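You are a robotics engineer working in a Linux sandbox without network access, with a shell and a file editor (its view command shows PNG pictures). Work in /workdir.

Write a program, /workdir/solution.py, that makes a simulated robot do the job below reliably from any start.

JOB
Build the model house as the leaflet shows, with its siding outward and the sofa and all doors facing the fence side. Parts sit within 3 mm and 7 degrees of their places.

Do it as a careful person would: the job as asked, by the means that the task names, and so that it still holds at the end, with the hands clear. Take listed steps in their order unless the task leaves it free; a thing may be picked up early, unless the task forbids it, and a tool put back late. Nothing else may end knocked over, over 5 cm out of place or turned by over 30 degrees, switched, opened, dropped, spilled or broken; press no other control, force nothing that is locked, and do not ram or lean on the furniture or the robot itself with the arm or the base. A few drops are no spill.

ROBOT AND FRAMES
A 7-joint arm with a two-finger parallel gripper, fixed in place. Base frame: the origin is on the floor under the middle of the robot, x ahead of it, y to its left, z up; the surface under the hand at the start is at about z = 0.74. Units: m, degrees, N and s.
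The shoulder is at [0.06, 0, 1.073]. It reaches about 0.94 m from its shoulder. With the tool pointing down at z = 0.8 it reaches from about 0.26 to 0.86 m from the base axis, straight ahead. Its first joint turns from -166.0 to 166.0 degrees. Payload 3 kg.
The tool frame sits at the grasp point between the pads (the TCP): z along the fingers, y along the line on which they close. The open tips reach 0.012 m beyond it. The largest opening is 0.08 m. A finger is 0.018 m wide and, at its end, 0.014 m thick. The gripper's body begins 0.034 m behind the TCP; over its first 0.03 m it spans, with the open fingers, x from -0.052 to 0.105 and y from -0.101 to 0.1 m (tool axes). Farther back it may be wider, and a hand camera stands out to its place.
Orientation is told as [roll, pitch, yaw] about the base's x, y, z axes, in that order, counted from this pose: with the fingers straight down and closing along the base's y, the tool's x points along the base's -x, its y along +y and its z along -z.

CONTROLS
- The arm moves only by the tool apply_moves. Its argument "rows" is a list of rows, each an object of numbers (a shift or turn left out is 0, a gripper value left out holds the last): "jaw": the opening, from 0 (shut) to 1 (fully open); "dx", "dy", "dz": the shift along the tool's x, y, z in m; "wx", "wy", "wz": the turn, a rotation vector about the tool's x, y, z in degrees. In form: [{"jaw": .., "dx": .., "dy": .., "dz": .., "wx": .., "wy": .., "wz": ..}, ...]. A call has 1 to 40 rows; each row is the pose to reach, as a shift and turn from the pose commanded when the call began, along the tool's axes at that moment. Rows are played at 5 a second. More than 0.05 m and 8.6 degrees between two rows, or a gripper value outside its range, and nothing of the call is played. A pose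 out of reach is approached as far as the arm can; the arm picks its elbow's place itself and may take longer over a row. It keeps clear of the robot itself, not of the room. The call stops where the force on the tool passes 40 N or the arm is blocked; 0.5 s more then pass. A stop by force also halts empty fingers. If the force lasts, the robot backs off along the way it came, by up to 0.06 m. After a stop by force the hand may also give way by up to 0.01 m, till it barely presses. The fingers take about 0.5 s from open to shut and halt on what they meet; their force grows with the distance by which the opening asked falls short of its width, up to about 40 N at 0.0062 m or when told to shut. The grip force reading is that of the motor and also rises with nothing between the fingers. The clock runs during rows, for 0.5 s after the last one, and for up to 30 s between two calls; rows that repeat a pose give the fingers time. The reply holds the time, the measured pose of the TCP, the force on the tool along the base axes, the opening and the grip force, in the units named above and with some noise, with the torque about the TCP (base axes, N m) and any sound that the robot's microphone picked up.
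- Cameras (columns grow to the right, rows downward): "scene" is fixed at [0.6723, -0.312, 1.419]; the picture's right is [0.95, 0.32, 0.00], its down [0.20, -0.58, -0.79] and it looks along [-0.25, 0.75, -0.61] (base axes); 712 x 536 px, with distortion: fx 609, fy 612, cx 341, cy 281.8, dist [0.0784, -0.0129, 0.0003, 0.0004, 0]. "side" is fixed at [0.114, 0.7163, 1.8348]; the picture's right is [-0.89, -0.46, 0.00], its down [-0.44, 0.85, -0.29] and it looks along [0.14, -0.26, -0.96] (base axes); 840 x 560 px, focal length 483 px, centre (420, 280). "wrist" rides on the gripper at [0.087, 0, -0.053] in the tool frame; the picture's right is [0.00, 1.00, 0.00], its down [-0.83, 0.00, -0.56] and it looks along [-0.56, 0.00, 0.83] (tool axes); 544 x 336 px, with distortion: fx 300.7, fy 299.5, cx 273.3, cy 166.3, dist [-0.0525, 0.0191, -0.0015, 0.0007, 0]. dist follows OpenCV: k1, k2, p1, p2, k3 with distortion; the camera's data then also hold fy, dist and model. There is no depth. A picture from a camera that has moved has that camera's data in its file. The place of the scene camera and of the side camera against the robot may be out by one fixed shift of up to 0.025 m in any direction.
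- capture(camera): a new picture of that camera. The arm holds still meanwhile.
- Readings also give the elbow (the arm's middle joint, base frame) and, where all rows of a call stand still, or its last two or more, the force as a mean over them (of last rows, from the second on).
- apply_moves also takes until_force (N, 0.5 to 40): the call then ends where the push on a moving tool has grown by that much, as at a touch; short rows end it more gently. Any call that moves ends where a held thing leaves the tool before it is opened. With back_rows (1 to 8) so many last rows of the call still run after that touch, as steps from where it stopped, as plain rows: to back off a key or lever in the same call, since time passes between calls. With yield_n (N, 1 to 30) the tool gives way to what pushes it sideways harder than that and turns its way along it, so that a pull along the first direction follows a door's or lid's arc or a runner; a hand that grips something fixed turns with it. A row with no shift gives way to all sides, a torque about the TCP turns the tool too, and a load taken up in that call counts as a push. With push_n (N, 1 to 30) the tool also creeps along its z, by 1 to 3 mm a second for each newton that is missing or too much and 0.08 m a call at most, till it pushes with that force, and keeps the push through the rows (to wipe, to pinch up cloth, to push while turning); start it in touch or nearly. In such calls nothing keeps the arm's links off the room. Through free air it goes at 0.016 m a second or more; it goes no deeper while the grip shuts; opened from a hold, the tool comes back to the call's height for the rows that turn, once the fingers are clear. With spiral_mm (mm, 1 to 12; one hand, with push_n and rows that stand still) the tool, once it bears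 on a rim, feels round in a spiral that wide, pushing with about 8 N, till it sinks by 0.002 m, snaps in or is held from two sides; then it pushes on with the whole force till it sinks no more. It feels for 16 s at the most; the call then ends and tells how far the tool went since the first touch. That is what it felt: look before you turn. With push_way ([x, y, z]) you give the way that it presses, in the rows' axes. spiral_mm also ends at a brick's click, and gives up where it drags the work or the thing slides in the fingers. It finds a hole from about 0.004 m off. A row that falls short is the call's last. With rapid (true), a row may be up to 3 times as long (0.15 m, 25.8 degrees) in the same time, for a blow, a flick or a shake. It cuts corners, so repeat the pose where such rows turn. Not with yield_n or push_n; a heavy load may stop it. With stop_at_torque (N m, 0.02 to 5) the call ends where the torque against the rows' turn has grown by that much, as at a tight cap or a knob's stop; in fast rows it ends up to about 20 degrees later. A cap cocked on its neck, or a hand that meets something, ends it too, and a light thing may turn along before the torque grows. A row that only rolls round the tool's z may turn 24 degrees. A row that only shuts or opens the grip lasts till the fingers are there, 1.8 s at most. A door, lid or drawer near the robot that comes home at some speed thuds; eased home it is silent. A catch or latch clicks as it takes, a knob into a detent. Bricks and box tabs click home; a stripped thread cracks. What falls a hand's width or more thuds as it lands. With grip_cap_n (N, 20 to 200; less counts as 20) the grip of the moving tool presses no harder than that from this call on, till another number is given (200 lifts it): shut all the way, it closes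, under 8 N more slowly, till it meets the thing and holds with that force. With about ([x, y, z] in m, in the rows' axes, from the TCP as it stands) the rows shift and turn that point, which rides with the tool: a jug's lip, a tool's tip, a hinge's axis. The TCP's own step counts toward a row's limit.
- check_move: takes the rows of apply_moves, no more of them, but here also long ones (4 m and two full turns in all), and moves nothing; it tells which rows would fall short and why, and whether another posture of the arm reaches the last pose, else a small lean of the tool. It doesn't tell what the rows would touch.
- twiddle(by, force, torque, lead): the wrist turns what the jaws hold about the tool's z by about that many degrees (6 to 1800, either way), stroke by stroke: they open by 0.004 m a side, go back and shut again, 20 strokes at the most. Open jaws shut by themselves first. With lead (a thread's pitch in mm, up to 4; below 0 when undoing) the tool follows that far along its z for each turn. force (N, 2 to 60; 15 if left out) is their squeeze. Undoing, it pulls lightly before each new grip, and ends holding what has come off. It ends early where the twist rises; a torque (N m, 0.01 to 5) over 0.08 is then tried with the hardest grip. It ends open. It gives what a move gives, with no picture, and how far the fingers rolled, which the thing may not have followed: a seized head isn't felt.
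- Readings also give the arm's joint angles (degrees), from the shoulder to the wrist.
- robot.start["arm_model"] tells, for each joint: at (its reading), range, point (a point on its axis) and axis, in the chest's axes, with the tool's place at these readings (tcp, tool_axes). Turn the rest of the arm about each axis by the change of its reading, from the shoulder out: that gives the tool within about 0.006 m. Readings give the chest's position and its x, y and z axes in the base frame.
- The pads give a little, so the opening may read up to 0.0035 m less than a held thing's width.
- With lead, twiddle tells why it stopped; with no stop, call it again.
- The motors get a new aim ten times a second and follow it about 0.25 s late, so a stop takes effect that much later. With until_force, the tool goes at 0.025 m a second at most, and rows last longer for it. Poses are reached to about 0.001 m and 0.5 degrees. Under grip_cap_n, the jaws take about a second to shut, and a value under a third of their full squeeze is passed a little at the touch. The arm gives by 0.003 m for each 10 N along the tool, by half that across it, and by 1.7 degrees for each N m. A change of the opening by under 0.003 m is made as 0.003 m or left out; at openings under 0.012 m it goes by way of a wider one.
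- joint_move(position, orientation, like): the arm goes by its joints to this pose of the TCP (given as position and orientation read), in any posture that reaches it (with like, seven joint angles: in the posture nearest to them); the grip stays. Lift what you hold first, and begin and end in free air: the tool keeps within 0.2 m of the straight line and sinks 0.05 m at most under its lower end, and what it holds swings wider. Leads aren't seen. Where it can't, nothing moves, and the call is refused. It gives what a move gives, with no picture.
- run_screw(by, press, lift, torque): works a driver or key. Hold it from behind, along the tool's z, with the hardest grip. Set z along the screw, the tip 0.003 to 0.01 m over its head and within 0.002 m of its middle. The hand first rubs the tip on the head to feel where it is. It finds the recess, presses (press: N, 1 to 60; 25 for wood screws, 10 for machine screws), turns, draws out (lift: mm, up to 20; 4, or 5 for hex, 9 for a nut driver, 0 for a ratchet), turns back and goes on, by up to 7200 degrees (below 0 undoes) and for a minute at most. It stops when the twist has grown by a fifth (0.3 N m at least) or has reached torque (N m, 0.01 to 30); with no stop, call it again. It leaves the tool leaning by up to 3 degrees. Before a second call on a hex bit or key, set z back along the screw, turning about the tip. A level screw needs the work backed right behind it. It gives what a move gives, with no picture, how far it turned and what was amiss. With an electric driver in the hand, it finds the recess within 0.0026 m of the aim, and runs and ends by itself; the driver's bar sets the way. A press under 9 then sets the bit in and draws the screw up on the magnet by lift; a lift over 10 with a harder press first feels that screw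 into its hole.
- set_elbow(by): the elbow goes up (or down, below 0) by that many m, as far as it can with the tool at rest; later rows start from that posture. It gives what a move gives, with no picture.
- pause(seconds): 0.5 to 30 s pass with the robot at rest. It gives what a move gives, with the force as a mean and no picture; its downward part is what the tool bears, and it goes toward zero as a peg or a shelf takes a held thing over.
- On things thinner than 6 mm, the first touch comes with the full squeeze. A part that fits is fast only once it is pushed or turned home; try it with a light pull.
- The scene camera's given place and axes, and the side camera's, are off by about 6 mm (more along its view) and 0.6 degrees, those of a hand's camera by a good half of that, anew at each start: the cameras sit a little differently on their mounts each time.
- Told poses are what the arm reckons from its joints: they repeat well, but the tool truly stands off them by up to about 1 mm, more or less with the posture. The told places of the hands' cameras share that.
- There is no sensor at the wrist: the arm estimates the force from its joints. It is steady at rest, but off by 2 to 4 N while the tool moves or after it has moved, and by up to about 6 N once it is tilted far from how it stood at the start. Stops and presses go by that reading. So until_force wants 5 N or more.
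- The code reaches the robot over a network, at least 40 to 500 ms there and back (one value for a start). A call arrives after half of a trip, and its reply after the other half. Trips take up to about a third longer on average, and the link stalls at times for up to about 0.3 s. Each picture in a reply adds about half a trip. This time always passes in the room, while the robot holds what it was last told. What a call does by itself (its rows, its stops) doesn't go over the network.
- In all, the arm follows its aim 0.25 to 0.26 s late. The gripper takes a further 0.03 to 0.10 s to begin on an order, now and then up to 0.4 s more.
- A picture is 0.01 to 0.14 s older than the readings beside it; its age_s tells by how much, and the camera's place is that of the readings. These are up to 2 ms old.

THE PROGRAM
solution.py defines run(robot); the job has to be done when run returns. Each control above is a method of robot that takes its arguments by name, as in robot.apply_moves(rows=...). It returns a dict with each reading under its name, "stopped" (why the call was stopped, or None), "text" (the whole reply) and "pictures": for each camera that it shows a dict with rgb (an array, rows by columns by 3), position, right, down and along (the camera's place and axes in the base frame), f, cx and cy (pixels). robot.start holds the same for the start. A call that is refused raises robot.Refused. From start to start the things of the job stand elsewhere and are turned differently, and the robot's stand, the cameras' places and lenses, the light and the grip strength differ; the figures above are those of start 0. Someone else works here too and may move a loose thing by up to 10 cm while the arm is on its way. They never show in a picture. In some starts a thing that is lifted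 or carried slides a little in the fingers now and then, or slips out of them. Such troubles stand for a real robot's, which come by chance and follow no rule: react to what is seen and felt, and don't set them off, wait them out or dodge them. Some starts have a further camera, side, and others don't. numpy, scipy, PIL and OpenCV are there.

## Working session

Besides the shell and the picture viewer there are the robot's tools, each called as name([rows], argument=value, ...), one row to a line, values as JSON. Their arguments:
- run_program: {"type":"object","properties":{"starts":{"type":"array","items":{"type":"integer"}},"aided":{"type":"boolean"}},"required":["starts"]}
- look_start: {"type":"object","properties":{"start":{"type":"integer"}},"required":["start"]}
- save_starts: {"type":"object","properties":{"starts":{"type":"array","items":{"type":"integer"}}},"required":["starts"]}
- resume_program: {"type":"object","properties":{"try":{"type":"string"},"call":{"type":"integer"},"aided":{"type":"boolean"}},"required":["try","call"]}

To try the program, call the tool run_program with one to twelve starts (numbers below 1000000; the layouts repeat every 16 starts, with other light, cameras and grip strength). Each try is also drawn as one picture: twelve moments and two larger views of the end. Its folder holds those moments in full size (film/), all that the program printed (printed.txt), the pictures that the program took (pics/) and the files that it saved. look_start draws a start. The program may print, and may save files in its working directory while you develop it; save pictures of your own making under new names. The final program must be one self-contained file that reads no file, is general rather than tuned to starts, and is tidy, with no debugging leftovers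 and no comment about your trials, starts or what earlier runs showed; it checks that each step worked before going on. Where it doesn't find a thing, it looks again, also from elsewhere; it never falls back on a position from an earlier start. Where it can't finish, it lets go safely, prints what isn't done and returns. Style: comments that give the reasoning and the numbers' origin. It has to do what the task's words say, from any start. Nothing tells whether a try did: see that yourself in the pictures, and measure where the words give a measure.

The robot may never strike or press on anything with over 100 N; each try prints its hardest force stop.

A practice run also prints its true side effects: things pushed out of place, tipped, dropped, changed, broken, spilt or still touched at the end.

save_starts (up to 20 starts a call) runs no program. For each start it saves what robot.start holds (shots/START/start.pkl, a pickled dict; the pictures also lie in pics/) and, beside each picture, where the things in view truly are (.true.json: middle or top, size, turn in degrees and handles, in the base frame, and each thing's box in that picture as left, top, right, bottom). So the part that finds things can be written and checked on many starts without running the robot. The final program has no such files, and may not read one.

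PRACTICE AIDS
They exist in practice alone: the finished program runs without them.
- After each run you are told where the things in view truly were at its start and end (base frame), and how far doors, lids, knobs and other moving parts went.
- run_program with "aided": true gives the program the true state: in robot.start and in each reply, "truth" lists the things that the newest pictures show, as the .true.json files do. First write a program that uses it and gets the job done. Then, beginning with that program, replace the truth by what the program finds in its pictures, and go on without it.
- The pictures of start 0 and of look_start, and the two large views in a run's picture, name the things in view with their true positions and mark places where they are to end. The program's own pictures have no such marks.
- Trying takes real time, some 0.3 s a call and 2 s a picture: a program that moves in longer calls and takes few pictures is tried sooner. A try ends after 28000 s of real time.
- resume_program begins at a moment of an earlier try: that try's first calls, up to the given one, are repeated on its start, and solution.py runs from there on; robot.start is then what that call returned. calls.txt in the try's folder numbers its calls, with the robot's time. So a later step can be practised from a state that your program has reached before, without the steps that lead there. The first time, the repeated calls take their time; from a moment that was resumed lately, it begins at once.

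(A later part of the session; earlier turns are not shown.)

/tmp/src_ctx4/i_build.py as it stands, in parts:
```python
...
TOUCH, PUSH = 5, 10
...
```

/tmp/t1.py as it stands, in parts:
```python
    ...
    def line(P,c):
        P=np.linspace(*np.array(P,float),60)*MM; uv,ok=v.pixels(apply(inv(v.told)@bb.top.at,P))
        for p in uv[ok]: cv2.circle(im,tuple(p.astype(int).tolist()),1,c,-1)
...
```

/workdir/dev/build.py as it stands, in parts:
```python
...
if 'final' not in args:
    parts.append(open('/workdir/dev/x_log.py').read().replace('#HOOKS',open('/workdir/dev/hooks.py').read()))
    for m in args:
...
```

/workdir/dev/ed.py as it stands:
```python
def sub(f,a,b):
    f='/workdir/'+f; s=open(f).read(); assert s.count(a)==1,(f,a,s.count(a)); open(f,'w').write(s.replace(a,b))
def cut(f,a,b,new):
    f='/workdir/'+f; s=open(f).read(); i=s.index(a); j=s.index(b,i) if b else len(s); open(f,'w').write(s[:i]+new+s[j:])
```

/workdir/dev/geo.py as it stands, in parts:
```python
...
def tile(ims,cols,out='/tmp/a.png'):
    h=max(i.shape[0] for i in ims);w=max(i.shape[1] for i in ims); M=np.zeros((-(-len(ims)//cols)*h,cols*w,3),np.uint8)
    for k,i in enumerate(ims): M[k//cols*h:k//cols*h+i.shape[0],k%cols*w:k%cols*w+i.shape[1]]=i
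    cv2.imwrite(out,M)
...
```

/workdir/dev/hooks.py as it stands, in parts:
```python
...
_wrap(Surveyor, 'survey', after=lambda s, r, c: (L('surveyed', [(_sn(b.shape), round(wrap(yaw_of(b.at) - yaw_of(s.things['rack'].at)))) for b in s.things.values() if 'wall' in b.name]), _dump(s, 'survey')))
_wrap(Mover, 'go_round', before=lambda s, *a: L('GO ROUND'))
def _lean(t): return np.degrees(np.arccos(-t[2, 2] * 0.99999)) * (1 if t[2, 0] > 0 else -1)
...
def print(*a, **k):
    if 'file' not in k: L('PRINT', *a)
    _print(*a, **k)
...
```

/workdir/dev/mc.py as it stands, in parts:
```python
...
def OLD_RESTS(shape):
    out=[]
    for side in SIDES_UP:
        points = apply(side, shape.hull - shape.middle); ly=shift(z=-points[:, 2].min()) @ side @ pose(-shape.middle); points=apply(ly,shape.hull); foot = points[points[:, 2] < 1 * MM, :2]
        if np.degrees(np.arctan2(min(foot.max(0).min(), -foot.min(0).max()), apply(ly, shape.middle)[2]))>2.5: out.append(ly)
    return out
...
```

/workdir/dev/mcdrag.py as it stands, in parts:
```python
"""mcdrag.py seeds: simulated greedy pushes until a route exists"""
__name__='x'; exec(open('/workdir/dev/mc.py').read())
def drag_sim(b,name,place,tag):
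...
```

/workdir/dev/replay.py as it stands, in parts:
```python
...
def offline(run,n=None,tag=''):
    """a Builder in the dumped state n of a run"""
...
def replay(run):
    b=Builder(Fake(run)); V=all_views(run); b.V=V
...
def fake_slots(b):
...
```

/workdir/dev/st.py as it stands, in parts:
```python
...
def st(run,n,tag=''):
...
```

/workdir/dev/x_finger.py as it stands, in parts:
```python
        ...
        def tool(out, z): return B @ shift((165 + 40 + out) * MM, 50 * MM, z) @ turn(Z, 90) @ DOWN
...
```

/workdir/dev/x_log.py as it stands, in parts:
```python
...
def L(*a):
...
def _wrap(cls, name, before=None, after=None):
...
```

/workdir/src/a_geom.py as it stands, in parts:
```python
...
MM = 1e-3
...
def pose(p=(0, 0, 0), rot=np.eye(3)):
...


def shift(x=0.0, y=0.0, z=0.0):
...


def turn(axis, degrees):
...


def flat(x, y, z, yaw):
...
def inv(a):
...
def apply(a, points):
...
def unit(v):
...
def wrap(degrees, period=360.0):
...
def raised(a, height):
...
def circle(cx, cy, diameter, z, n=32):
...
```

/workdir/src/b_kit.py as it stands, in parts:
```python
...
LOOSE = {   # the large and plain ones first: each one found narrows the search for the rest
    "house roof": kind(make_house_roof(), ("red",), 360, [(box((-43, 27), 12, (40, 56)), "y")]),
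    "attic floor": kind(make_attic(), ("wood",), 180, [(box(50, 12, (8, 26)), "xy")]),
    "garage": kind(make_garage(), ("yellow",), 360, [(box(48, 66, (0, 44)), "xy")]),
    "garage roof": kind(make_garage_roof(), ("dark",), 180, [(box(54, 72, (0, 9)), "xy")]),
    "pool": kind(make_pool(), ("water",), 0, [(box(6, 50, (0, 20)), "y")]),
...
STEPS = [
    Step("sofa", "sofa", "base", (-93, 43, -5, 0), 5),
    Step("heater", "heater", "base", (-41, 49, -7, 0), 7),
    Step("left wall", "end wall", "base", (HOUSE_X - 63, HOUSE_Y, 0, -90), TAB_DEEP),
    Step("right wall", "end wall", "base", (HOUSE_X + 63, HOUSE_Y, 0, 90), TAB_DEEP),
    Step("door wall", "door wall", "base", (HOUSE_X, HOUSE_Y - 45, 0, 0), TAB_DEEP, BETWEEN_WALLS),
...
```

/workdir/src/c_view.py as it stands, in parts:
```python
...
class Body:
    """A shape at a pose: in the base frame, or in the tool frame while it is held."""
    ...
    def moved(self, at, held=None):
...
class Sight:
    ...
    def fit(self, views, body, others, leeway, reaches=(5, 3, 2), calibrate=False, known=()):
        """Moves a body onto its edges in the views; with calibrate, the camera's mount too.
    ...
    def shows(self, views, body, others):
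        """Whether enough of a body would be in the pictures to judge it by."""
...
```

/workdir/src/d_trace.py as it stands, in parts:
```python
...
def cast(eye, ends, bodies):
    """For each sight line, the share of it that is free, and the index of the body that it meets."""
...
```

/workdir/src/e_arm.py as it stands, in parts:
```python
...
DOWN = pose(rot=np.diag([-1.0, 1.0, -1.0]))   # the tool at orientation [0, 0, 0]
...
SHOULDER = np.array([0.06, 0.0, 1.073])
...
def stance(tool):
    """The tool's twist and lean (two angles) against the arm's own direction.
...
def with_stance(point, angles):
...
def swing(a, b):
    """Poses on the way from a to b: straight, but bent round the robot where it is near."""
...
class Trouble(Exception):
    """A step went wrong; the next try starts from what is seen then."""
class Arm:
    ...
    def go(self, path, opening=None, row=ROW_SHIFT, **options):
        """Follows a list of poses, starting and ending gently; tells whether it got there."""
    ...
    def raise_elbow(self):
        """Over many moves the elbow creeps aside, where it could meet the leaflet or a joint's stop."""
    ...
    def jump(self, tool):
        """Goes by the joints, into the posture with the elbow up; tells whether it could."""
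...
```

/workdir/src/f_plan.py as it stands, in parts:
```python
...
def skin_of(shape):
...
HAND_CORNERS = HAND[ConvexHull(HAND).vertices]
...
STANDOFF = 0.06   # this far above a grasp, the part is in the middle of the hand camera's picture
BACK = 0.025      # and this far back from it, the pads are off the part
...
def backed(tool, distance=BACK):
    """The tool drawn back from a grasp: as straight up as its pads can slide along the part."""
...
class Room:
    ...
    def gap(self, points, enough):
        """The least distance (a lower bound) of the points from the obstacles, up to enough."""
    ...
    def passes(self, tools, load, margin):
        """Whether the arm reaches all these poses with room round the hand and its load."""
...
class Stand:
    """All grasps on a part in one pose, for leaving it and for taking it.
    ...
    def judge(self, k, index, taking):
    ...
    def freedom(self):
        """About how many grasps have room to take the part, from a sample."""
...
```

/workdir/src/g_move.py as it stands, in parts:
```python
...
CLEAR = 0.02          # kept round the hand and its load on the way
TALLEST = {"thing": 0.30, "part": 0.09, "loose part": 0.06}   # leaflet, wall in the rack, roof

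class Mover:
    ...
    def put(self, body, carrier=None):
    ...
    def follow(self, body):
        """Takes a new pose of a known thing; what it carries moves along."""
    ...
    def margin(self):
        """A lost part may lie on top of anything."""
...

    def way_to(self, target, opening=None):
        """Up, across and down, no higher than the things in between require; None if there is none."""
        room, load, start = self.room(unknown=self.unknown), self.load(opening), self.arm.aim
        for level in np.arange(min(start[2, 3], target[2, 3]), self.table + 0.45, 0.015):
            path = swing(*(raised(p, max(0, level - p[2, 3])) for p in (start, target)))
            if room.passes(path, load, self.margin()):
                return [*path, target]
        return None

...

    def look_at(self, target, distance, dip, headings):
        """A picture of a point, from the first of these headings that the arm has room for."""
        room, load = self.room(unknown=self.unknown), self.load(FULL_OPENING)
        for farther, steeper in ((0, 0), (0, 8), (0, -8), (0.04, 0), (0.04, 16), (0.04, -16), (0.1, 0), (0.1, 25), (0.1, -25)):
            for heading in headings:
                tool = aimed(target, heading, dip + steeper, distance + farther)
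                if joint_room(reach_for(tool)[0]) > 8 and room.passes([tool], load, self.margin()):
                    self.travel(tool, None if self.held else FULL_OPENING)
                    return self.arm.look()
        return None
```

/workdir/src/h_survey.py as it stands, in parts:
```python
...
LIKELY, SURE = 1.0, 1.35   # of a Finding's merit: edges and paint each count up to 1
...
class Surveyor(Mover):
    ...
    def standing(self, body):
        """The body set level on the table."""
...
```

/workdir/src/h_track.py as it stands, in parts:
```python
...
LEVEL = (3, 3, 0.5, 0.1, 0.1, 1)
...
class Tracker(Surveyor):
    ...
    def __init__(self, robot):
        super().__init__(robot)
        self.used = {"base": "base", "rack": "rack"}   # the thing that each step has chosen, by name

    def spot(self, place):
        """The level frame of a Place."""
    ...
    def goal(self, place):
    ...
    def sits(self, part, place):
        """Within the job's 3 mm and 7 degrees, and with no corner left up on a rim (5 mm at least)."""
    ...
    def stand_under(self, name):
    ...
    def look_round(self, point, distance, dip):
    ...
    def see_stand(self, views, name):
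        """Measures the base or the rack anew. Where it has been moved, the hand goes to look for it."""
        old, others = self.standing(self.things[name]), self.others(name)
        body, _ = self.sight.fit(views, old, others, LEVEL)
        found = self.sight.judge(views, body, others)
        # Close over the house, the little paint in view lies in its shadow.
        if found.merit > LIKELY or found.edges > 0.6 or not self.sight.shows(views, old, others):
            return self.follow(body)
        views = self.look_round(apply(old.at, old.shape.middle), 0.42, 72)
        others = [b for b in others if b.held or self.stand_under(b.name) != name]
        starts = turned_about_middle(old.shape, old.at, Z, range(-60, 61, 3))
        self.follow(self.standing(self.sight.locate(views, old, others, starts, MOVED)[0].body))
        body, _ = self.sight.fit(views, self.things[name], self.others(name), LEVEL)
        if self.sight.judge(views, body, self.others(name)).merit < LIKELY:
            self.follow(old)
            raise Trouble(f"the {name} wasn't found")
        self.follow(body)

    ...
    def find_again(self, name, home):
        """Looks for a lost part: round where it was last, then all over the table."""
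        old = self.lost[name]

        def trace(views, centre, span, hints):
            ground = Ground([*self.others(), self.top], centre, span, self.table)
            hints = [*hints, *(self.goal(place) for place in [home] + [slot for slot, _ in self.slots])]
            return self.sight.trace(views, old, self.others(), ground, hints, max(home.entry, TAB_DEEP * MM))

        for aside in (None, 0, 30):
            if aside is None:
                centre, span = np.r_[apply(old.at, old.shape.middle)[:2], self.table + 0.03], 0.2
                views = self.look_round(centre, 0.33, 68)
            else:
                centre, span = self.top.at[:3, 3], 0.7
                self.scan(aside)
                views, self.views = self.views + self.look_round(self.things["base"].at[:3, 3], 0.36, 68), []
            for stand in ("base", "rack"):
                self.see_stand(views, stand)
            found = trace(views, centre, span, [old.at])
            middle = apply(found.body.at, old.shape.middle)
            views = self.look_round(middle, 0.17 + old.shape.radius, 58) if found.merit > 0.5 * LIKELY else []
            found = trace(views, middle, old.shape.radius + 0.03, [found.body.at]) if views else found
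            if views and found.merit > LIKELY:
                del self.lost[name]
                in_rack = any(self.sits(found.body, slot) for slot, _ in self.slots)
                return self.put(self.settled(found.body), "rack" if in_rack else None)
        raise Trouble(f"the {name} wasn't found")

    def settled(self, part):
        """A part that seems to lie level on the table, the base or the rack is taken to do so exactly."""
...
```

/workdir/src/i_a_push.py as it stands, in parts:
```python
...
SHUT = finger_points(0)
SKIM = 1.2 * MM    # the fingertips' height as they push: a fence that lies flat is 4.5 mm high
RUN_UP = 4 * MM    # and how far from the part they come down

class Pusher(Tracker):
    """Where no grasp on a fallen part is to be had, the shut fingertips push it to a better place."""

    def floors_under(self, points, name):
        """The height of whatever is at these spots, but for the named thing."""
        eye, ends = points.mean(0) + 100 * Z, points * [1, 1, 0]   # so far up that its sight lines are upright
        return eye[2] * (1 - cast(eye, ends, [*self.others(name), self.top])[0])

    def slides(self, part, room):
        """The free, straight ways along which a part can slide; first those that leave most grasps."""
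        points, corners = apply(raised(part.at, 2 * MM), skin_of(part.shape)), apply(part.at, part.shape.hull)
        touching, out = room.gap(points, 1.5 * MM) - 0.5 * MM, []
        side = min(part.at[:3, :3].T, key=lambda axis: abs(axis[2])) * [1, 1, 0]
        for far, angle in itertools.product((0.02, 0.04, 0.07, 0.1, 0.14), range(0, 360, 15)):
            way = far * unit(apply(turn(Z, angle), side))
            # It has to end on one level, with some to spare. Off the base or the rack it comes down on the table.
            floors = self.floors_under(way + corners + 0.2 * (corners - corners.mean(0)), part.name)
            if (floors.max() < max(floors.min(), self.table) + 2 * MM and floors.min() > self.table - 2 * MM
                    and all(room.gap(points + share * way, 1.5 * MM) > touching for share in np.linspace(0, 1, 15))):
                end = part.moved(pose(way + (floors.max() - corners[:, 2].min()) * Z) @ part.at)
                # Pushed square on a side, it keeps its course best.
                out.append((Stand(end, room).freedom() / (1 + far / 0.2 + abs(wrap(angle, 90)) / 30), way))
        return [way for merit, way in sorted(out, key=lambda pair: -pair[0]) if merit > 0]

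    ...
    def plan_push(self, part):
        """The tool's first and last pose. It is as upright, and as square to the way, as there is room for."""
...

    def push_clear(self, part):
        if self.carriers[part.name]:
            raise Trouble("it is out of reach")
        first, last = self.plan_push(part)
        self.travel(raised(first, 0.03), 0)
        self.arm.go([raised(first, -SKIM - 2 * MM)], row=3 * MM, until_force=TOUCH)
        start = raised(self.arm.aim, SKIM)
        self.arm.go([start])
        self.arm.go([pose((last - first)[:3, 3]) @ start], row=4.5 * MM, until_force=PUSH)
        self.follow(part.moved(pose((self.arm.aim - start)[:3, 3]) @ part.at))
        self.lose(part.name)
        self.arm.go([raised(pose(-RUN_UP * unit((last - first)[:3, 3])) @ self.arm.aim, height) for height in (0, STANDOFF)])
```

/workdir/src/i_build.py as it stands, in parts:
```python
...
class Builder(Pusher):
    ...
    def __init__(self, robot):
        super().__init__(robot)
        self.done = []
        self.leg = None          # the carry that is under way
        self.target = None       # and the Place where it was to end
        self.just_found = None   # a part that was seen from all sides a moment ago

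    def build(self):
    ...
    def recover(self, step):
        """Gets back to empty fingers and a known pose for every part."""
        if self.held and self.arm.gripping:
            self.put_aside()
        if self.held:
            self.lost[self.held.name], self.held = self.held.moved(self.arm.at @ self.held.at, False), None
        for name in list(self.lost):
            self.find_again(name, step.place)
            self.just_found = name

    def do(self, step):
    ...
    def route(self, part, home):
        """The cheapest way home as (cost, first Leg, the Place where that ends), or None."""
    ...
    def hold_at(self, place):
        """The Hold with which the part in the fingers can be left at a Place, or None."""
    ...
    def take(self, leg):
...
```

View /tmp/a.png

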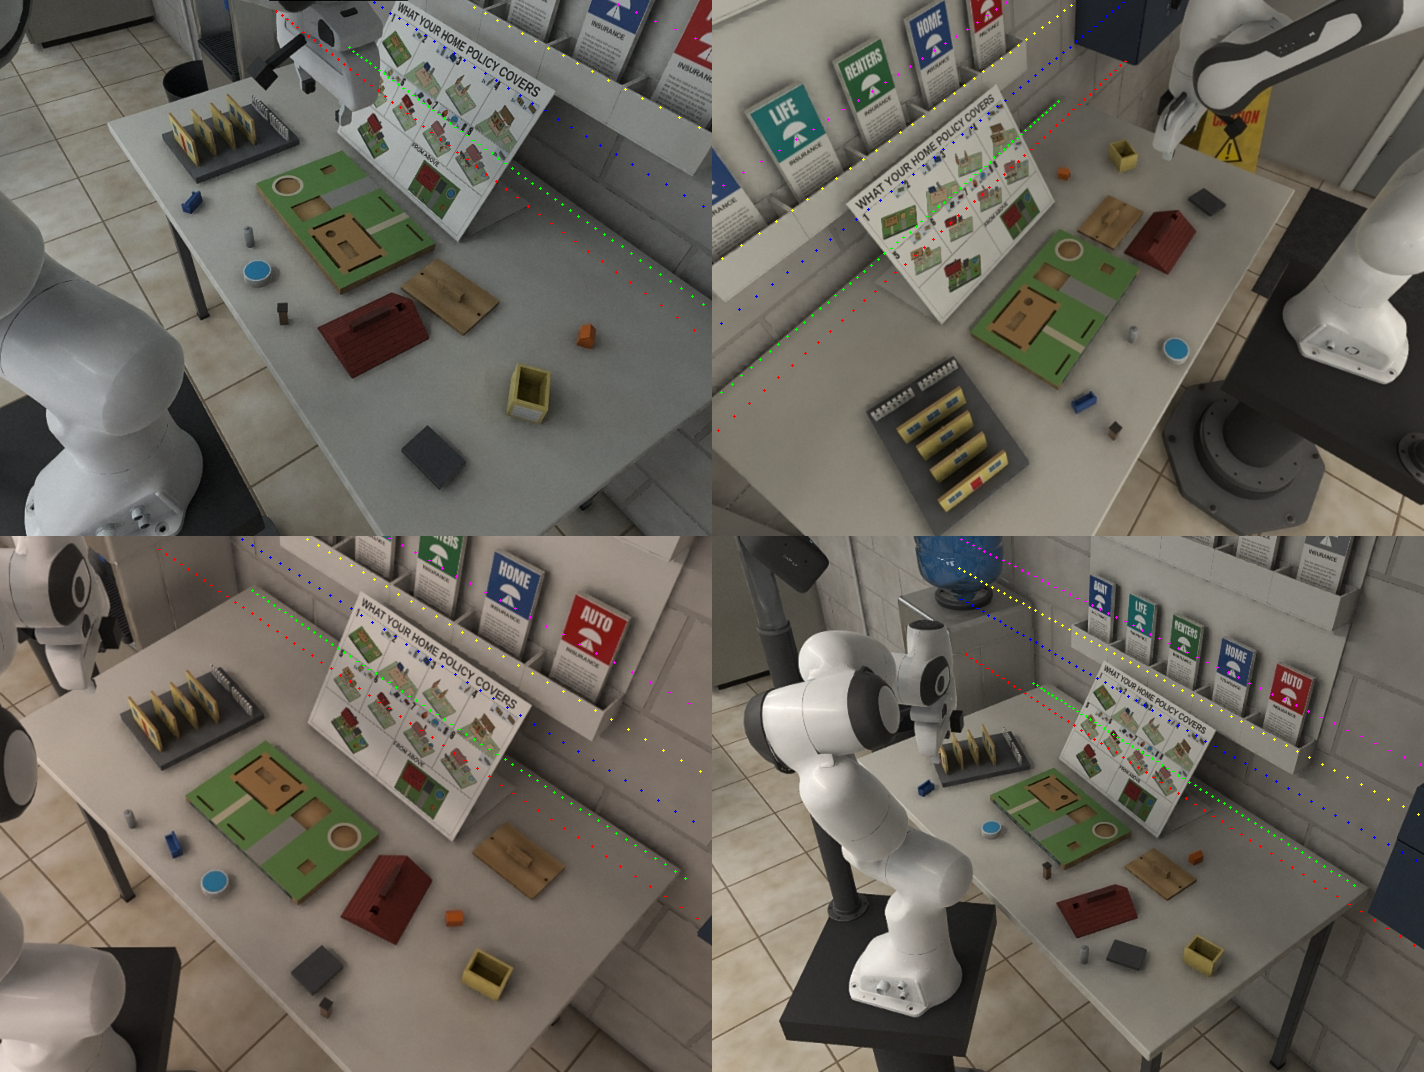

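```bash
cd /workdir && cat > /tmp/e1.py <<'E'
from dev.ed import *
f='src/g_move.py'
cut(f,'    def way_to(self','    def look_at(','''    def way_to(self, target, opening, margin):
        """Up, across and down, no higher than the things in between require; None if there is none."""
        room, load, start = self.room(unknown=self.unknown), self.load(opening), self.arm.aim
        for level in np.arange(min(start[2, 3], target[2, 3]), self.table + 0.45, 0.015):
            path = swing(*(raised(p, max(0, level - p[2, 3])) for p in (start, target)))
            if room.passes(path, load, margin):
                return [*path, target]
        return None

    def go_straight(self, target, opening):
        """Tells whether it got there. Where the way is tight, as by the wall, the hand creeps and feels."""
        path = self.way_to(target, opening, self.margin())
        if path:
            return self.arm.go(path, opening)
        path = next(filter(None, (self.way_to(target, opening, margin) for margin in TIGHT)), None)
        return path and self.arm.go(path, opening, row=0.01, until_force=BUMP)

    def high_over(self, tool):
        """The tool upright and above everything, drawn in to where the arm has room all round."""
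        offset = tool[:3, 3] - SHOULDER
        point = SHOULDER + offset * min(1, 0.6 / np.linalg.norm(offset))
        point[2] = self.table + TALLEST["thing"] + 0.1
        return with_stance(point, (np.clip(stance(tool)[0], -100, 190), 0, 0))

    def travel(self, target, opening=None):
        """Where the straight way fails, the arm goes by its joints, high above everything."""
        self.arm.raise_elbow()
        if self.go_straight(target, opening):
            return
        high = self.high_over(self.arm.aim)
        if not self.go_straight(high, None):
            self.arm.go([raised(self.arm.aim, (high - self.arm.aim)[2, 3])])
        if not (self.arm.jump(self.high_over(target)) and self.go_straight(target, opening)):
            raise Trouble("the arm can't get there")

''')
sub(f,'''TALLEST = {''','''TIGHT = (12 * MM, 7 * MM, 3.5 * MM)   # and what has to do where there is no such way
BUMP = 15             # N; the force reading drifts by up to 6 N as the tool turns
TALLEST = {''')
sub('dev/hooks.py',"_wrap(Mover, 'go_round', before=lambda s, *a: L('GO ROUND'))","_wrap(Arm, 'jump', before=lambda s, *a: L('GO ROUND'))")
f='src/h_track.py'
cut(f,'        old, others = self.standing(self.things[name]), self.others(name)','        views = self.look_round(apply(old.at','''        def on_it(body):
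            return not body.held and self.stand_under(body.name) == name

        old, others = self.standing(self.things[name]), self.others(name)
        body, _ = self.sight.fit(views, old, others, LEVEL)
        # Close over the house, the little of the base that shows lies in shadow; the parts on it tell more.
        witness = max((self.sight.judge(views, b, self.others(b.name)) for b in self.others() if on_it(b)),
                      key=lambda found: found.support)
        found = self.sight.judge(views, body, others)
        if found.merit > LIKELY or found.edges > 0.6 or not self.sight.shows(views, old, others):
            return self.follow(body)
        if witness.edges > 0.6:
            return None
''')
sub(f,"others = [b for b in others if b.held or self.stand_under(b.name) != name]","others = [b for b in others if not on_it(b)]")
E
cat dev/ed.py; PYTHONPATH=. python /tmp/e1.py; sed -n '/def see_stand/,/def see_carrier/p' src/h_track.py
```

```text
def sub(f,a,b):
    f='/workdir/'+f; s=open(f).read(); assert s.count(a)==1,(f,a,s.count(a)); open(f,'w').write(s.replace(a,b))
def cut(f,a,b,new):
    f='/workdir/'+f; s=open(f).read(); i=s.index(a); j=s.index(b,i) if b else len(s); open(f,'w').write(s[:i]+new+s[j:])
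    def see_stand(self, views, name):
        """Measures the base or the rack anew. Where it has been moved, the hand goes to look for it."""
        def on_it(body):
            return not body.held and self.stand_under(body.name) == name

        old, others = self.standing(self.things[name]), self.others(name)
        body, _ = self.sight.fit(views, old, others, LEVEL)
        # Close over the house, the little of the base that shows lies in shadow; the parts on it tell more.
        witness = max((self.sight.judge(views, b, self.others(b.name)) for b in self.others() if on_it(b)),
                      key=lambda found: found.support)
        found = self.sight.judge(views, body, others)
        if found.merit > LIKELY or found.edges > 0.6 or not self.sight.shows(views, old, others):
            return self.follow(body)
        if witness.edges > 0.6:
            return None
        views = self.look_round(apply(old.at, old.shape.middle), 0.42, 72)
        others = [b for b in others if not on_it(b)]
        starts = turned_about_middle(old.shape, old.at, Z, range(-60, 61, 3))
        self.follow(self.standing(self.sight.locate(views, old, others, starts, MOVED)[0].body))
        body, _ = self.sight.fit(views, self.things[name], self.others(name), LEVEL)
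        if self.sight.judge(views, body, self.others(name)).merit < LIKELY:
            self.follow(old)
            raise Trouble(f"the {name} wasn't found")
        self.follow(body)

    def see_carrier(self, views, name):
```

```bash
cd /workdir && cat > /tmp/e1.py <<'E'
from dev.ed import *
f='src/h_track.py'
cut(f,'        # Close over the house, the little of the base','        views = self.look_round(apply(old.at','''        found = self.sight.judge(views, body, others)
        if found.merit > LIKELY or found.edges > 0.6 or not self.sight.shows(views, old, others):
            return self.follow(body)
        # Close over the house, the little of the base that shows lies in shadow; the parts on it tell more.
        if any(self.sight.judge(views, b, self.others(b.name)).edges > 0.7 for b in others if on_it(b)):
            return None
''')
E
PYTHONPATH=. python /tmp/e1.py; cat dev/st.py; cat > /tmp/t6.py <<'E'
exec(open('/workdir/dev/replay.py').read())
rng=np.random.default_rng(0)
def best(b,v): 
    r=[(b.sight.judge([v],o,b.others(o.name)).edges,o.name) for o in b.things.values() if o.name!='base' and b.stand_under(o.name)=='base']
    return max(r) if r else (0,'')
fa=0;n=0
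for run in ('027_start211','027_start208','024_start201'):
    for f in sorted(glob.glob(f'/workdir/runs/{run}/st/*_held.pkl'))[4::2]:
        k=int(os.path.basename(f)[:3]); b=offline(run,k,'held'); S,v,T,h,d=st(run,k); base=b.things['base']; e0=best(b,v); wr=[]
        for i in range(12):
            a=rng.uniform(0,6.28); r=rng.uniform(0.005,0.1); b.follow(base.moved(base.at@flat(r*np.cos(a),r*np.sin(a),0,rng.normal()*(i%2)*10))); wr.append(best(b,v)[0])
        print(run,k,h.name,'true %.2f %s'%e0,'moved max %.2f'%max(wr))
E
python /tmp/t6.py
```

```text
"""dev: load a dumped state. st(run,n) -> (S, view, things, held, d)"""
exec(open('/workdir/dev/data.py').read())
import json
SHN={**KINDS,'base':BASE,'rack':RACK,'full rack':FULL_RACK,'leaflet':LEAFLET,'surroundings':SURROUNDINGS}
def pic(run,n,width=0.08,ahead=0.0):
    r=glob.glob(f'/workdir/runs/{run}*')[0]; caps=[int(l.split()[0]) for l in open(r+'/calls.txt') if 'capture' in l]
    F=sorted(glob.glob(r+'/pics/*_wrist.json'),key=lambda f:int(os.path.basename(f).split('_')[0])); f=F[caps.index(n)-len(caps)]; p=json.load(open(f)); p['rgb']=cv2.imread(f[:-4]+'png')[:,:,::-1].copy()
    v=View(p,width,ahead); v.tool0=v.tool.copy(); return v
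def st(run,n,tag=''):
    f=sorted(glob.glob(f'/workdir/runs/{run}*/st/{n:03d}_*{tag}*.pkl'))[-1]; d=pickle.load(open(f,'rb')); S=Tracer(); S.mount=d['mount']; S.table_tint=d['white']
    dec=lambda x: x and Body(x[0],SHN[x[1]],x[2],x[3])
    return S,pic(run,d['pic'],d['width'],d.get('ahead',0)),{x[0]:dec(x) for x in d['things']},dec(d['held']),d
027_start211 134 wall 1 true 0.77 wall 2 moved max 0.30
027_start211 176 garage true 0.57 wall 4 moved max 0.21
027_start211 216 attic floor true 0.63 garage moved max 0.23
027_start211 241 attic floor true 0.63 garage moved max 0.43
027_start211 265 attic floor true 0.71 garage moved max 0.37
027_start211 295 attic floor true 0.57 garage moved max 0.32
027_start211 344 house roof true 0.00 wall 4 moved max 0.13
027_start211 382 doghouse true 0.58 pool moved max 0.26
027_start211 422 fence 2 true 0.00 wall 4 moved max 0.00
027_start211 460 fence 1 true 0.00 wall 4 moved max 0.00
027_start208 119 wall 1 true 0.83 wall 2 moved max 0.26
027_start208 161 garage true 0.03 wall 3 moved max 0.03
027_start208 167 garage true 0.08 wall 3 moved max 0.16
027_start208 211 garage roof true 0.60 garage moved max 0.33
027_start208 250 pool true 0.38 garage roof moved max 0.37
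027_start208 274 doghouse true 0.58 pool moved max 0.11
027_start208 293 chimney true 0.72 pool moved max 0.39
027_start208 331 fence 2 true 0.71 doghouse moved max 0.32
024_start201 153 wall 1 true 0.79 sofa moved max 0.24
024_start201 194 garage true 0.64 heater moved max 0.21
024_start201 242 garage roof true 0.61 garage moved max 0.16
024_start201 267 house roof true 0.00 wall 4 moved max 0.33
024_start201 287 pool true 0.30 garage roof moved max 0.09
024_start201 330 chimney true 0.80 garage roof moved max 0.44
024_start201 369 fence 2 true 0.67 garage moved max 0.52
```

```bash
cd /workdir && cat > /tmp/e1.py <<'E'
from dev.ed import *
f='src/h_track.py'
sub(f,'''        if any(self.sight.judge(views, b, self.others(b.name)).edges > 0.7 for b in others if on_it(b)):
            return None
''','''        riders = (self.sight.judge(views, b, self.others(b.name)) for b in others if on_it(b))
        if name == self.just_found or any(rider.edges > 0.6 for rider in riders):
            return None
''')
sub(f,'''            raise Trouble(f"the {name} wasn't found")
        self.follow(body)
''','''            raise Trouble(f"the {name} wasn't found")
        self.just_found = name
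        return self.follow(body)
''')
sub(f,'''   # the thing that each step has chosen, by name
''','''   # the thing that each step has chosen, by name
        self.just_found = None   # a thing that was seen from all sides a moment ago
''')
sub(f,'''                del self.lost[name]
''','''                del self.lost[name]
                self.just_found = name
''')
f='src/i_build.py'
sub(f,'''        self.just_found = None   # a part that was seen from all sides a moment ago
''','')
sub(f,'''            self.find_again(name, step.place)
            self.just_found = name
''','''            self.find_again(name, step.place)
''')
E
PYTHONPATH=. python /tmp/e1.py
cat > dev/kin.py <<'E'
"""kin.py from to: random drops, recovered with a purely kinematic robot and perfect sight"""
__name__='x'; exec(open('/workdir/dev/mc.py').read())
RUNS='027_start208 027_start209 027_start210 027_start211 024_start196 027_start213 018_start6 024_start199 024_start200 024_start201 019_start11 022_start28 024_start205 020_start14 022_start31'.split()
def case(seed):
    rng=np.random.default_rng(seed); run=RUNS[rng.integers(len(RUNS))]; step=STEPS[rng.integers(len(STEPS))]; tag='do_'+step.name.replace(' ','_')
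    fs=sorted(glob.glob(f'/workdir/runs/{run}/st/*_{tag}.pkl'))
    if not fs: return
    b=offline(run,int(os.path.basename(fs[0])[:3]),tag) if len(os.path.basename(fs[0]).split('_')[0])==3 else None
    if not b: return
    fake_slots(b)
    names=[t.name for t in b.things.values() if t.shape is step.shape and t.name not in b.used.values()]
    if not names: return
    name=min(names,key=lambda n:np.linalg.norm(b.things[n].at[:3,3]-SHOULDER)); part=b.things[name]; sh=part.shape
    a,z=part.at[:3,3],b.goal(step.place)[:3,3]; others=[*b.others(name),b.top]
    rests=OLD_RESTS(sh); thin=sh not in LOOSE.values()
    if thin: rests=[r for r in rests if abs(r[2,1])>0.9]
    if name in ('attic floor','house roof'): rests=rests[:1]
    for _ in range(500):
        share=rng.choice([rng.uniform(),0,1],p=[0.7,0.15,0.15]); p=a+share*(z-a)+rng.normal(size=3)*rng.choice([0.02,0.05])
        rest=rests[0] if not thin and rng.uniform()<0.5 else rests[rng.integers(len(rests))]
        at=flat(p[0],p[1],2,rng.uniform(0,360))@rest; P=apply(at,skin_of(sh)); low=P[P[:,2]<2.0015]
        ends=P*[1,1,0]+[0,0,0.5]; eye=np.r_[p[:2],100]; H=100-99.5*cast(eye,ends,others)[0]; drop=(P[:,2]-H).min(); lowH=H[P[:,2]<2.0015]
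        on=low[np.abs(2-drop-lowH)<0.002]
        if len(on)<0.7*len(low) or 2-drop>0.9 or 2-drop<0.7: continue
        at=raised(at,-drop); t=cast(eye,apply(at,sh.middle)[None]*[1,1,0]+[0,0,0.5],[b.things['leaflet']])[0][0]
        if t<1: continue
        b.put(part.moved(at)); b.used[step.name]=name; return b,run,step,name
class KinArm:
    def __init__(s,aim): s.aim=s.at=aim; s.width=0.08; s.notes=[]
    def raise_elbow(s): pass
    def go(s,path,opening=None,row=0,**o):
        if o: s.notes.append('creep')
        s.aim=s.at=path[-1]; s.width=s.width if opening is None else opening; return True
    def jump(s,t): s.notes.append('jump'); s.aim=s.at=t; return True
def recover_sim(b,step,name,log):
    b.arm=KinArm(b.high_over(pose(b.things[name].at[:3,3])@DOWN)); pushes=0; legs=0
    for k in range(12):
        part=b.things[name]
        if b.sits(part,step.place): return 'ok'
        r=b.route(part,step.place)
        if not r:
            if pushes>3: return 'PUSH LOOP'
            try: first,last=b.plan_push(part)
            except Trouble: return 'NO PUSH'
            b.travel(raised(first,0.03),0); b.arm.aim=raised(last,STANDOFF); pushes+=1
            w=(last-first)[:3,3]; w=w-RUN_UP*unit(w); C=apply(part.at,part.shape.hull)+w; dz=b.floors_under(C.mean(0)[None],name).max()-C[:,2].min()
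            log.append('push %.0f lean %.0f'%(1e3*np.linalg.norm(w),np.linalg.norm(stance(first)[1:]))); b.follow(part.moved(pose(w+dz*Z)@part.at)); continue
        c,leg,place=r; b.leg=leg; legs+=1; log.append('%.0f/%.0f>%s'%(leg.cost,c,place.carrier))
        if legs>5: return 'LEG LOOP'
        tool=leg.start.at@leg.take.like@leg.grasp.tool; b.travel(raised(backed(tool),STANDOFF-BACK),leg.take.opening)
        b.held=Body(name,b.things.pop(name).shape,inv(leg.grasp.tool),held=True); b.arm.aim=raised(tool,0.045); b.arm.width=leg.grasp.width
        hold=b.hold_at(place); b.travel(raised(b.spot(place)@place.lead_in[0]@place.rest@hold.like@inv(b.held.at),0.02))
        b.arm.aim=raised(backed(b.goal(place)@hold.like@leg.grasp.tool),STANDOFF-BACK); b.put(b.held.moved(b.spot(place)@place.settled@hold.like,False),b.used.get(place.carrier)); b.held=None
    return 'LONG'
if sys.argv[1:] and sys.argv[1].isdigit():
    for seed in map(int,sys.argv[1:]) if len(sys.argv)!=3 else range(int(sys.argv[1]),int(sys.argv[2])):
        c=case(seed)
        if not c: continue
        b,run,step,name=c; t=time.time(); part=b.things[name]; log=[]; head='%d %s %s base %s up %s'%(seed,run[4:],step.name,np.round(apply(inv(b.things['base'].at)@part.at,part.shape.middle)/MM).astype(int),np.round(part.at[2,:3]).astype(int))
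        try: res=recover_sim(b,step,name,log)
        except Trouble as e: res='TROUBLE '+str(e)
        print(head,'|',res,'|',*log,*b.arm.notes,'%.0fs'%(time.time()-t),flush=True)
E
mkdir -p /tmp/kin; export OMP_NUM_THREADS=1 OPENBLAS_NUM_THREADS=1; (timeout 570 python dev/kin.py 1000 1200 > /tmp/kin/a.txt 2>&1 &) ; timeout 570 python dev/kin.py 2000 2200 > /tmp/kin/b.txt 2>&1; cat /tmp/kin/[ab].txt | cut -d'|' -f2 | sort | uniq -c; grep -hv "| ok" /tmp/kin/[ab].txt
```

```text
      8  NO PUSH 
      3  PUSH LOOP 
    157  ok 
1025 start28 chimney base [-15 120   2] up [ 0  0 -1] | NO PUSH | 7s
1041 start14 right fence base [-46 -54   2] up [ 0 -1  0] | NO PUSH | 6s
1053 start196 chimney base [ 195 -163    1] up [ 0  0 -1] | PUSH LOOP | push 20 lean 0 push 20 lean 0 push 20 lean 0 push 20 lean 0 41s
1070 start209 right wall base [-319  -82    1] up [ 0 -1  0] | NO PUSH | 4s
2010 start28 right wall base [-351  -59    2] up [ 0 -1  0] | NO PUSH | 3s
2012 start205 right wall base [-309   52    1] up [0 1 0] | NO PUSH | 3s
2016 start211 left fence base [-214   40  -17] up [ 0 -1  0] | NO PUSH | 3s
2050 start213 chimney base [ 204 -196    1] up [ 0  0 -1] | PUSH LOOP | push 100 lean 12 push 20 lean 0 push 20 lean 0 push 20 lean 0 44s
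2067 start200 chimney base [ 250 -235    1] up [ 0  0 -1] | PUSH LOOP | push 70 lean 12 push 20 lean 0 push 20 lean 0 push 20 lean 0 56s
2070 start200 right wall base [-264  -99    3] up [ 0 -1  0] | NO PUSH | 4s
2077 start14 left fence base [-312  163  -18] up [ 0 -1  0] | NO PUSH | 4s
```

```bash
cd /workdir && cat > /tmp/e1.py <<'E'
from dev.ed import *
f='src/i_a_push.py'
cut(f,'    def slides(self','    def push_clear(','''    def slides(self, part, room, way):
        """The poses in which a part can come to rest as it slides along a way, by distance."""
        points, corners = apply(raised(part.at, 2 * MM), skin_of(part.shape)), apply(part.at, part.shape.hull)
        touching, out = room.gap(points, 1.5 * MM) - 0.5 * MM, {}
        for far in np.arange(1, 25) * 0.01:
            if room.gap(points + far * way, 1.5 * MM) < touching:
                break
            # It has to end on one level, with some to spare. Off the base or the rack it comes down on the table.
            floors = self.floors_under(far * way + corners + 0.2 * (corners - corners.mean(0)), part.name)
            if floors.min() < self.table - 2 * MM:
                break
            if np.ptp(floors) < 2 * MM:
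                out[far] = part.moved(pose(far * way + (floors.max() - corners[:, 2].min()) * Z) @ part.at)
        return out

    def skims(self, room, tool):
        """Whether the hand has room there, and to go up from there."""
        tools = [raised(tool, 2 * MM), raised(tool, STANDOFF)]
        return room.passes(tools[:1], SHUT, 3 * MM) and room.passes(tools, HAND_CORNERS, 6 * MM)

    def strokes(self, part, room, way):
        """The poses that the tool can start from, behind the part; first those that are upright and square."""
        frame = pose(apply(part.at, part.shape.middle) * [1, 1, 0], np.c_[way, np.cross(Z, way), Z])
        skin = apply(inv(frame) @ part.at, skin_of(part.shape))
        for tool in SKIMMING:
            tips = apply(raised(tool, skin[:, 2].min() + SKIM), SHUT)
            gaps = skin[:, None] - tips[tips[:, 2] < skin[:, 2].max()]
            behind = gaps[np.abs(gaps[..., 1]) < RUN_UP, 0].min() - RUN_UP
            first = frame @ shift(behind, 0, skin[:, 2].min() + SKIM) @ tool
            if self.skims(room, first):
                yield first

    def plan_push(self, part):
        """The tool's first and last pose, for the push after which most grasps have room."""
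        room, pushes = self.room(part.name), []
        side = min(part.at[:3, :3].T, key=lambda axis: abs(axis[2])) * [1, 1, 0]
        for angle in range(0, 360, 15):
            way = unit(apply(turn(Z, angle), side))
            ends, best = self.slides(part, room, way), (0, None)
            for first in self.strokes(part, room, way) if ends else ():
                free = itertools.takewhile(lambda far: self.skims(room, pose((far + RUN_UP) * way) @ first),
                                           np.arange(0, max(ends) + 0.005, 0.01))
                best = max(best, (max(free, default=0), first), key=lambda stroke: stroke[0])
                if best[0] > max(ends) - 0.005:
                    break
            for far in [far for far in ends if far < best[0] + 0.005][::-2]:
                # A short push, and one square on a side, keep their course best.
                merit = Stand(ends[far], room).freedom() / (1 + far / 0.1 + abs(wrap(angle, 90)) / 30)
                pushes.append((merit, best[1], pose((far + RUN_UP) * way) @ best[1]))
        merit, first, last = max(pushes, key=lambda push: push[0], default=(0, None, None))
        if not merit:
            raise Trouble("there is no way to take it to its place")
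        return first, last

''')
sub(f,'''

class Pusher(''','''

def skimming_poses():
    """The tool with its shut tips on the origin, for a push along x: first upright and square to it."""
    leans = [(0, 0)] + list(itertools.product((12, 24, 34, 44), range(0, 360, 45)))
    for (lean, toward), twist in sorted(itertools.product(leans, range(0, 360, 15)),
                                        key=lambda pair: pair[0][0] + abs(wrap(pair[1], 90))):
        tool = turn(apply(turn(Z, toward), X), lean) @ turn(Z, twist) @ DOWN
        tips = apply(tool, SHUT)
        tips = tips[tips[:, 2] < tips[:, 2].min() + 3 * MM]
        tool = pose(-np.r_[tips[:, :2].mean(0), tips[:, 2].min()]) @ tool
        if apply(tool, HAND_CORNERS)[:, 2].min() > -0.02:
            yield tool


SKIMMING = list(skimming_poses())


class Pusher(''')
E
PYTHONPATH=. python /tmp/e1.py; export OMP_NUM_THREADS=1 OPENBLAS_NUM_THREADS=1; (timeout 570 python dev/kin.py 1041 1070 2010 2012 > /tmp/kin/a.txt 2>&1 &) ; timeout 570 python dev/kin.py 2016 2070 2077 1025 > /tmp/kin/b.txt 2>&1; sleep 20; cat /tmp/kin/[ab].txt
```

```text
1041 start14 right fence base [-46 -54   2] up [ 0 -1  0] | ok | push 190 lean 44 17/32>None 7/11>rack 3/3>base 56s
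1070 start209 right wall base [-319  -82    1] up [ 0 -1  0] | ok | push 170 lean 0 15/26>None 6/6>base 22s
2010 start28 right wall base [-351  -59    2] up [ 0 -1  0] | NO PUSH | 7s
2012 start205 right wall base [-309   52    1] up [0 1 0] | NO PUSH | 17s
2016 start211 left fence base [-214   40  -17] up [ 0 -1  0] | NO PUSH | 7s
2070 start200 right wall base [-264  -99    3] up [ 0 -1  0] | NO PUSH | 22s
2077 start14 left fence base [-312  163  -18] up [ 0 -1  0] | NO PUSH | 13s
1025 start28 chimney base [-15 120   2] up [ 0  0 -1] | NO PUSH | 49s
```

```bash
cd /workdir && cat > /tmp/t2.py <<'E'
seeds=list(map(int,__import__('sys').argv[1:])); __import__('sys').argv=['x']; exec(open('/workdir/dev/kin.py').read())
ims=[]
for seed in seeds:
    b,run,step,name=case(seed); part=b.things[name]; room=b.room(name); t=time.time()
    im=np.full((400,450,3),255,np.uint8); c=apply(part.at,part.shape.middle); px=lambda P:np.c_[225+(P[:,0]-c[0])/0.0013,200-(P[:,1]-c[1])/0.0013].astype(np.int32)
    for o in [b.top,*b.things.values()]:
        for k in o.shape.corners: cv2.polylines(im,[cv2.convexHull(px(apply(o.at,k)))],True,(0,0,255) if o is part else (0,0,0),1)
    side = min(part.at[:3, :3].T, key=lambda axis: abs(axis[2])) * [1, 1, 0]
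    for a in range(0,360,15):
        w=unit(apply(turn(Z,a),side)); E=b.slides(part,room,w)
        for far in E: cv2.circle(im,tuple(px((c+far*w)[None])[0].tolist()),2,(0,160,0),-1)
        if next(b.strokes(part,room,w),None) is not None: cv2.line(im,(225,200),tuple(px((c+0.04*w)[None])[0].tolist()),(255,0,255),1)
    s=unit((SHOULDER-c)*[1,1,0]); cv2.arrowedLine(im,(225,200),tuple(px((c+0.15*s)[None])[0].tolist()),(255,0,0),1)
    cv2.putText(im,'%d z%.0f r%.2f'%(seed,(c[2]-b.table)/MM,np.linalg.norm((c-SHOULDER)[:2])),(4,14),0,0.5,(0,0,0),1); ims.append(im)
tile(ims,3)
E
python /tmp/t2.py 2010 2012 2016 2070 2077 1025
```

```text
(no output)
```

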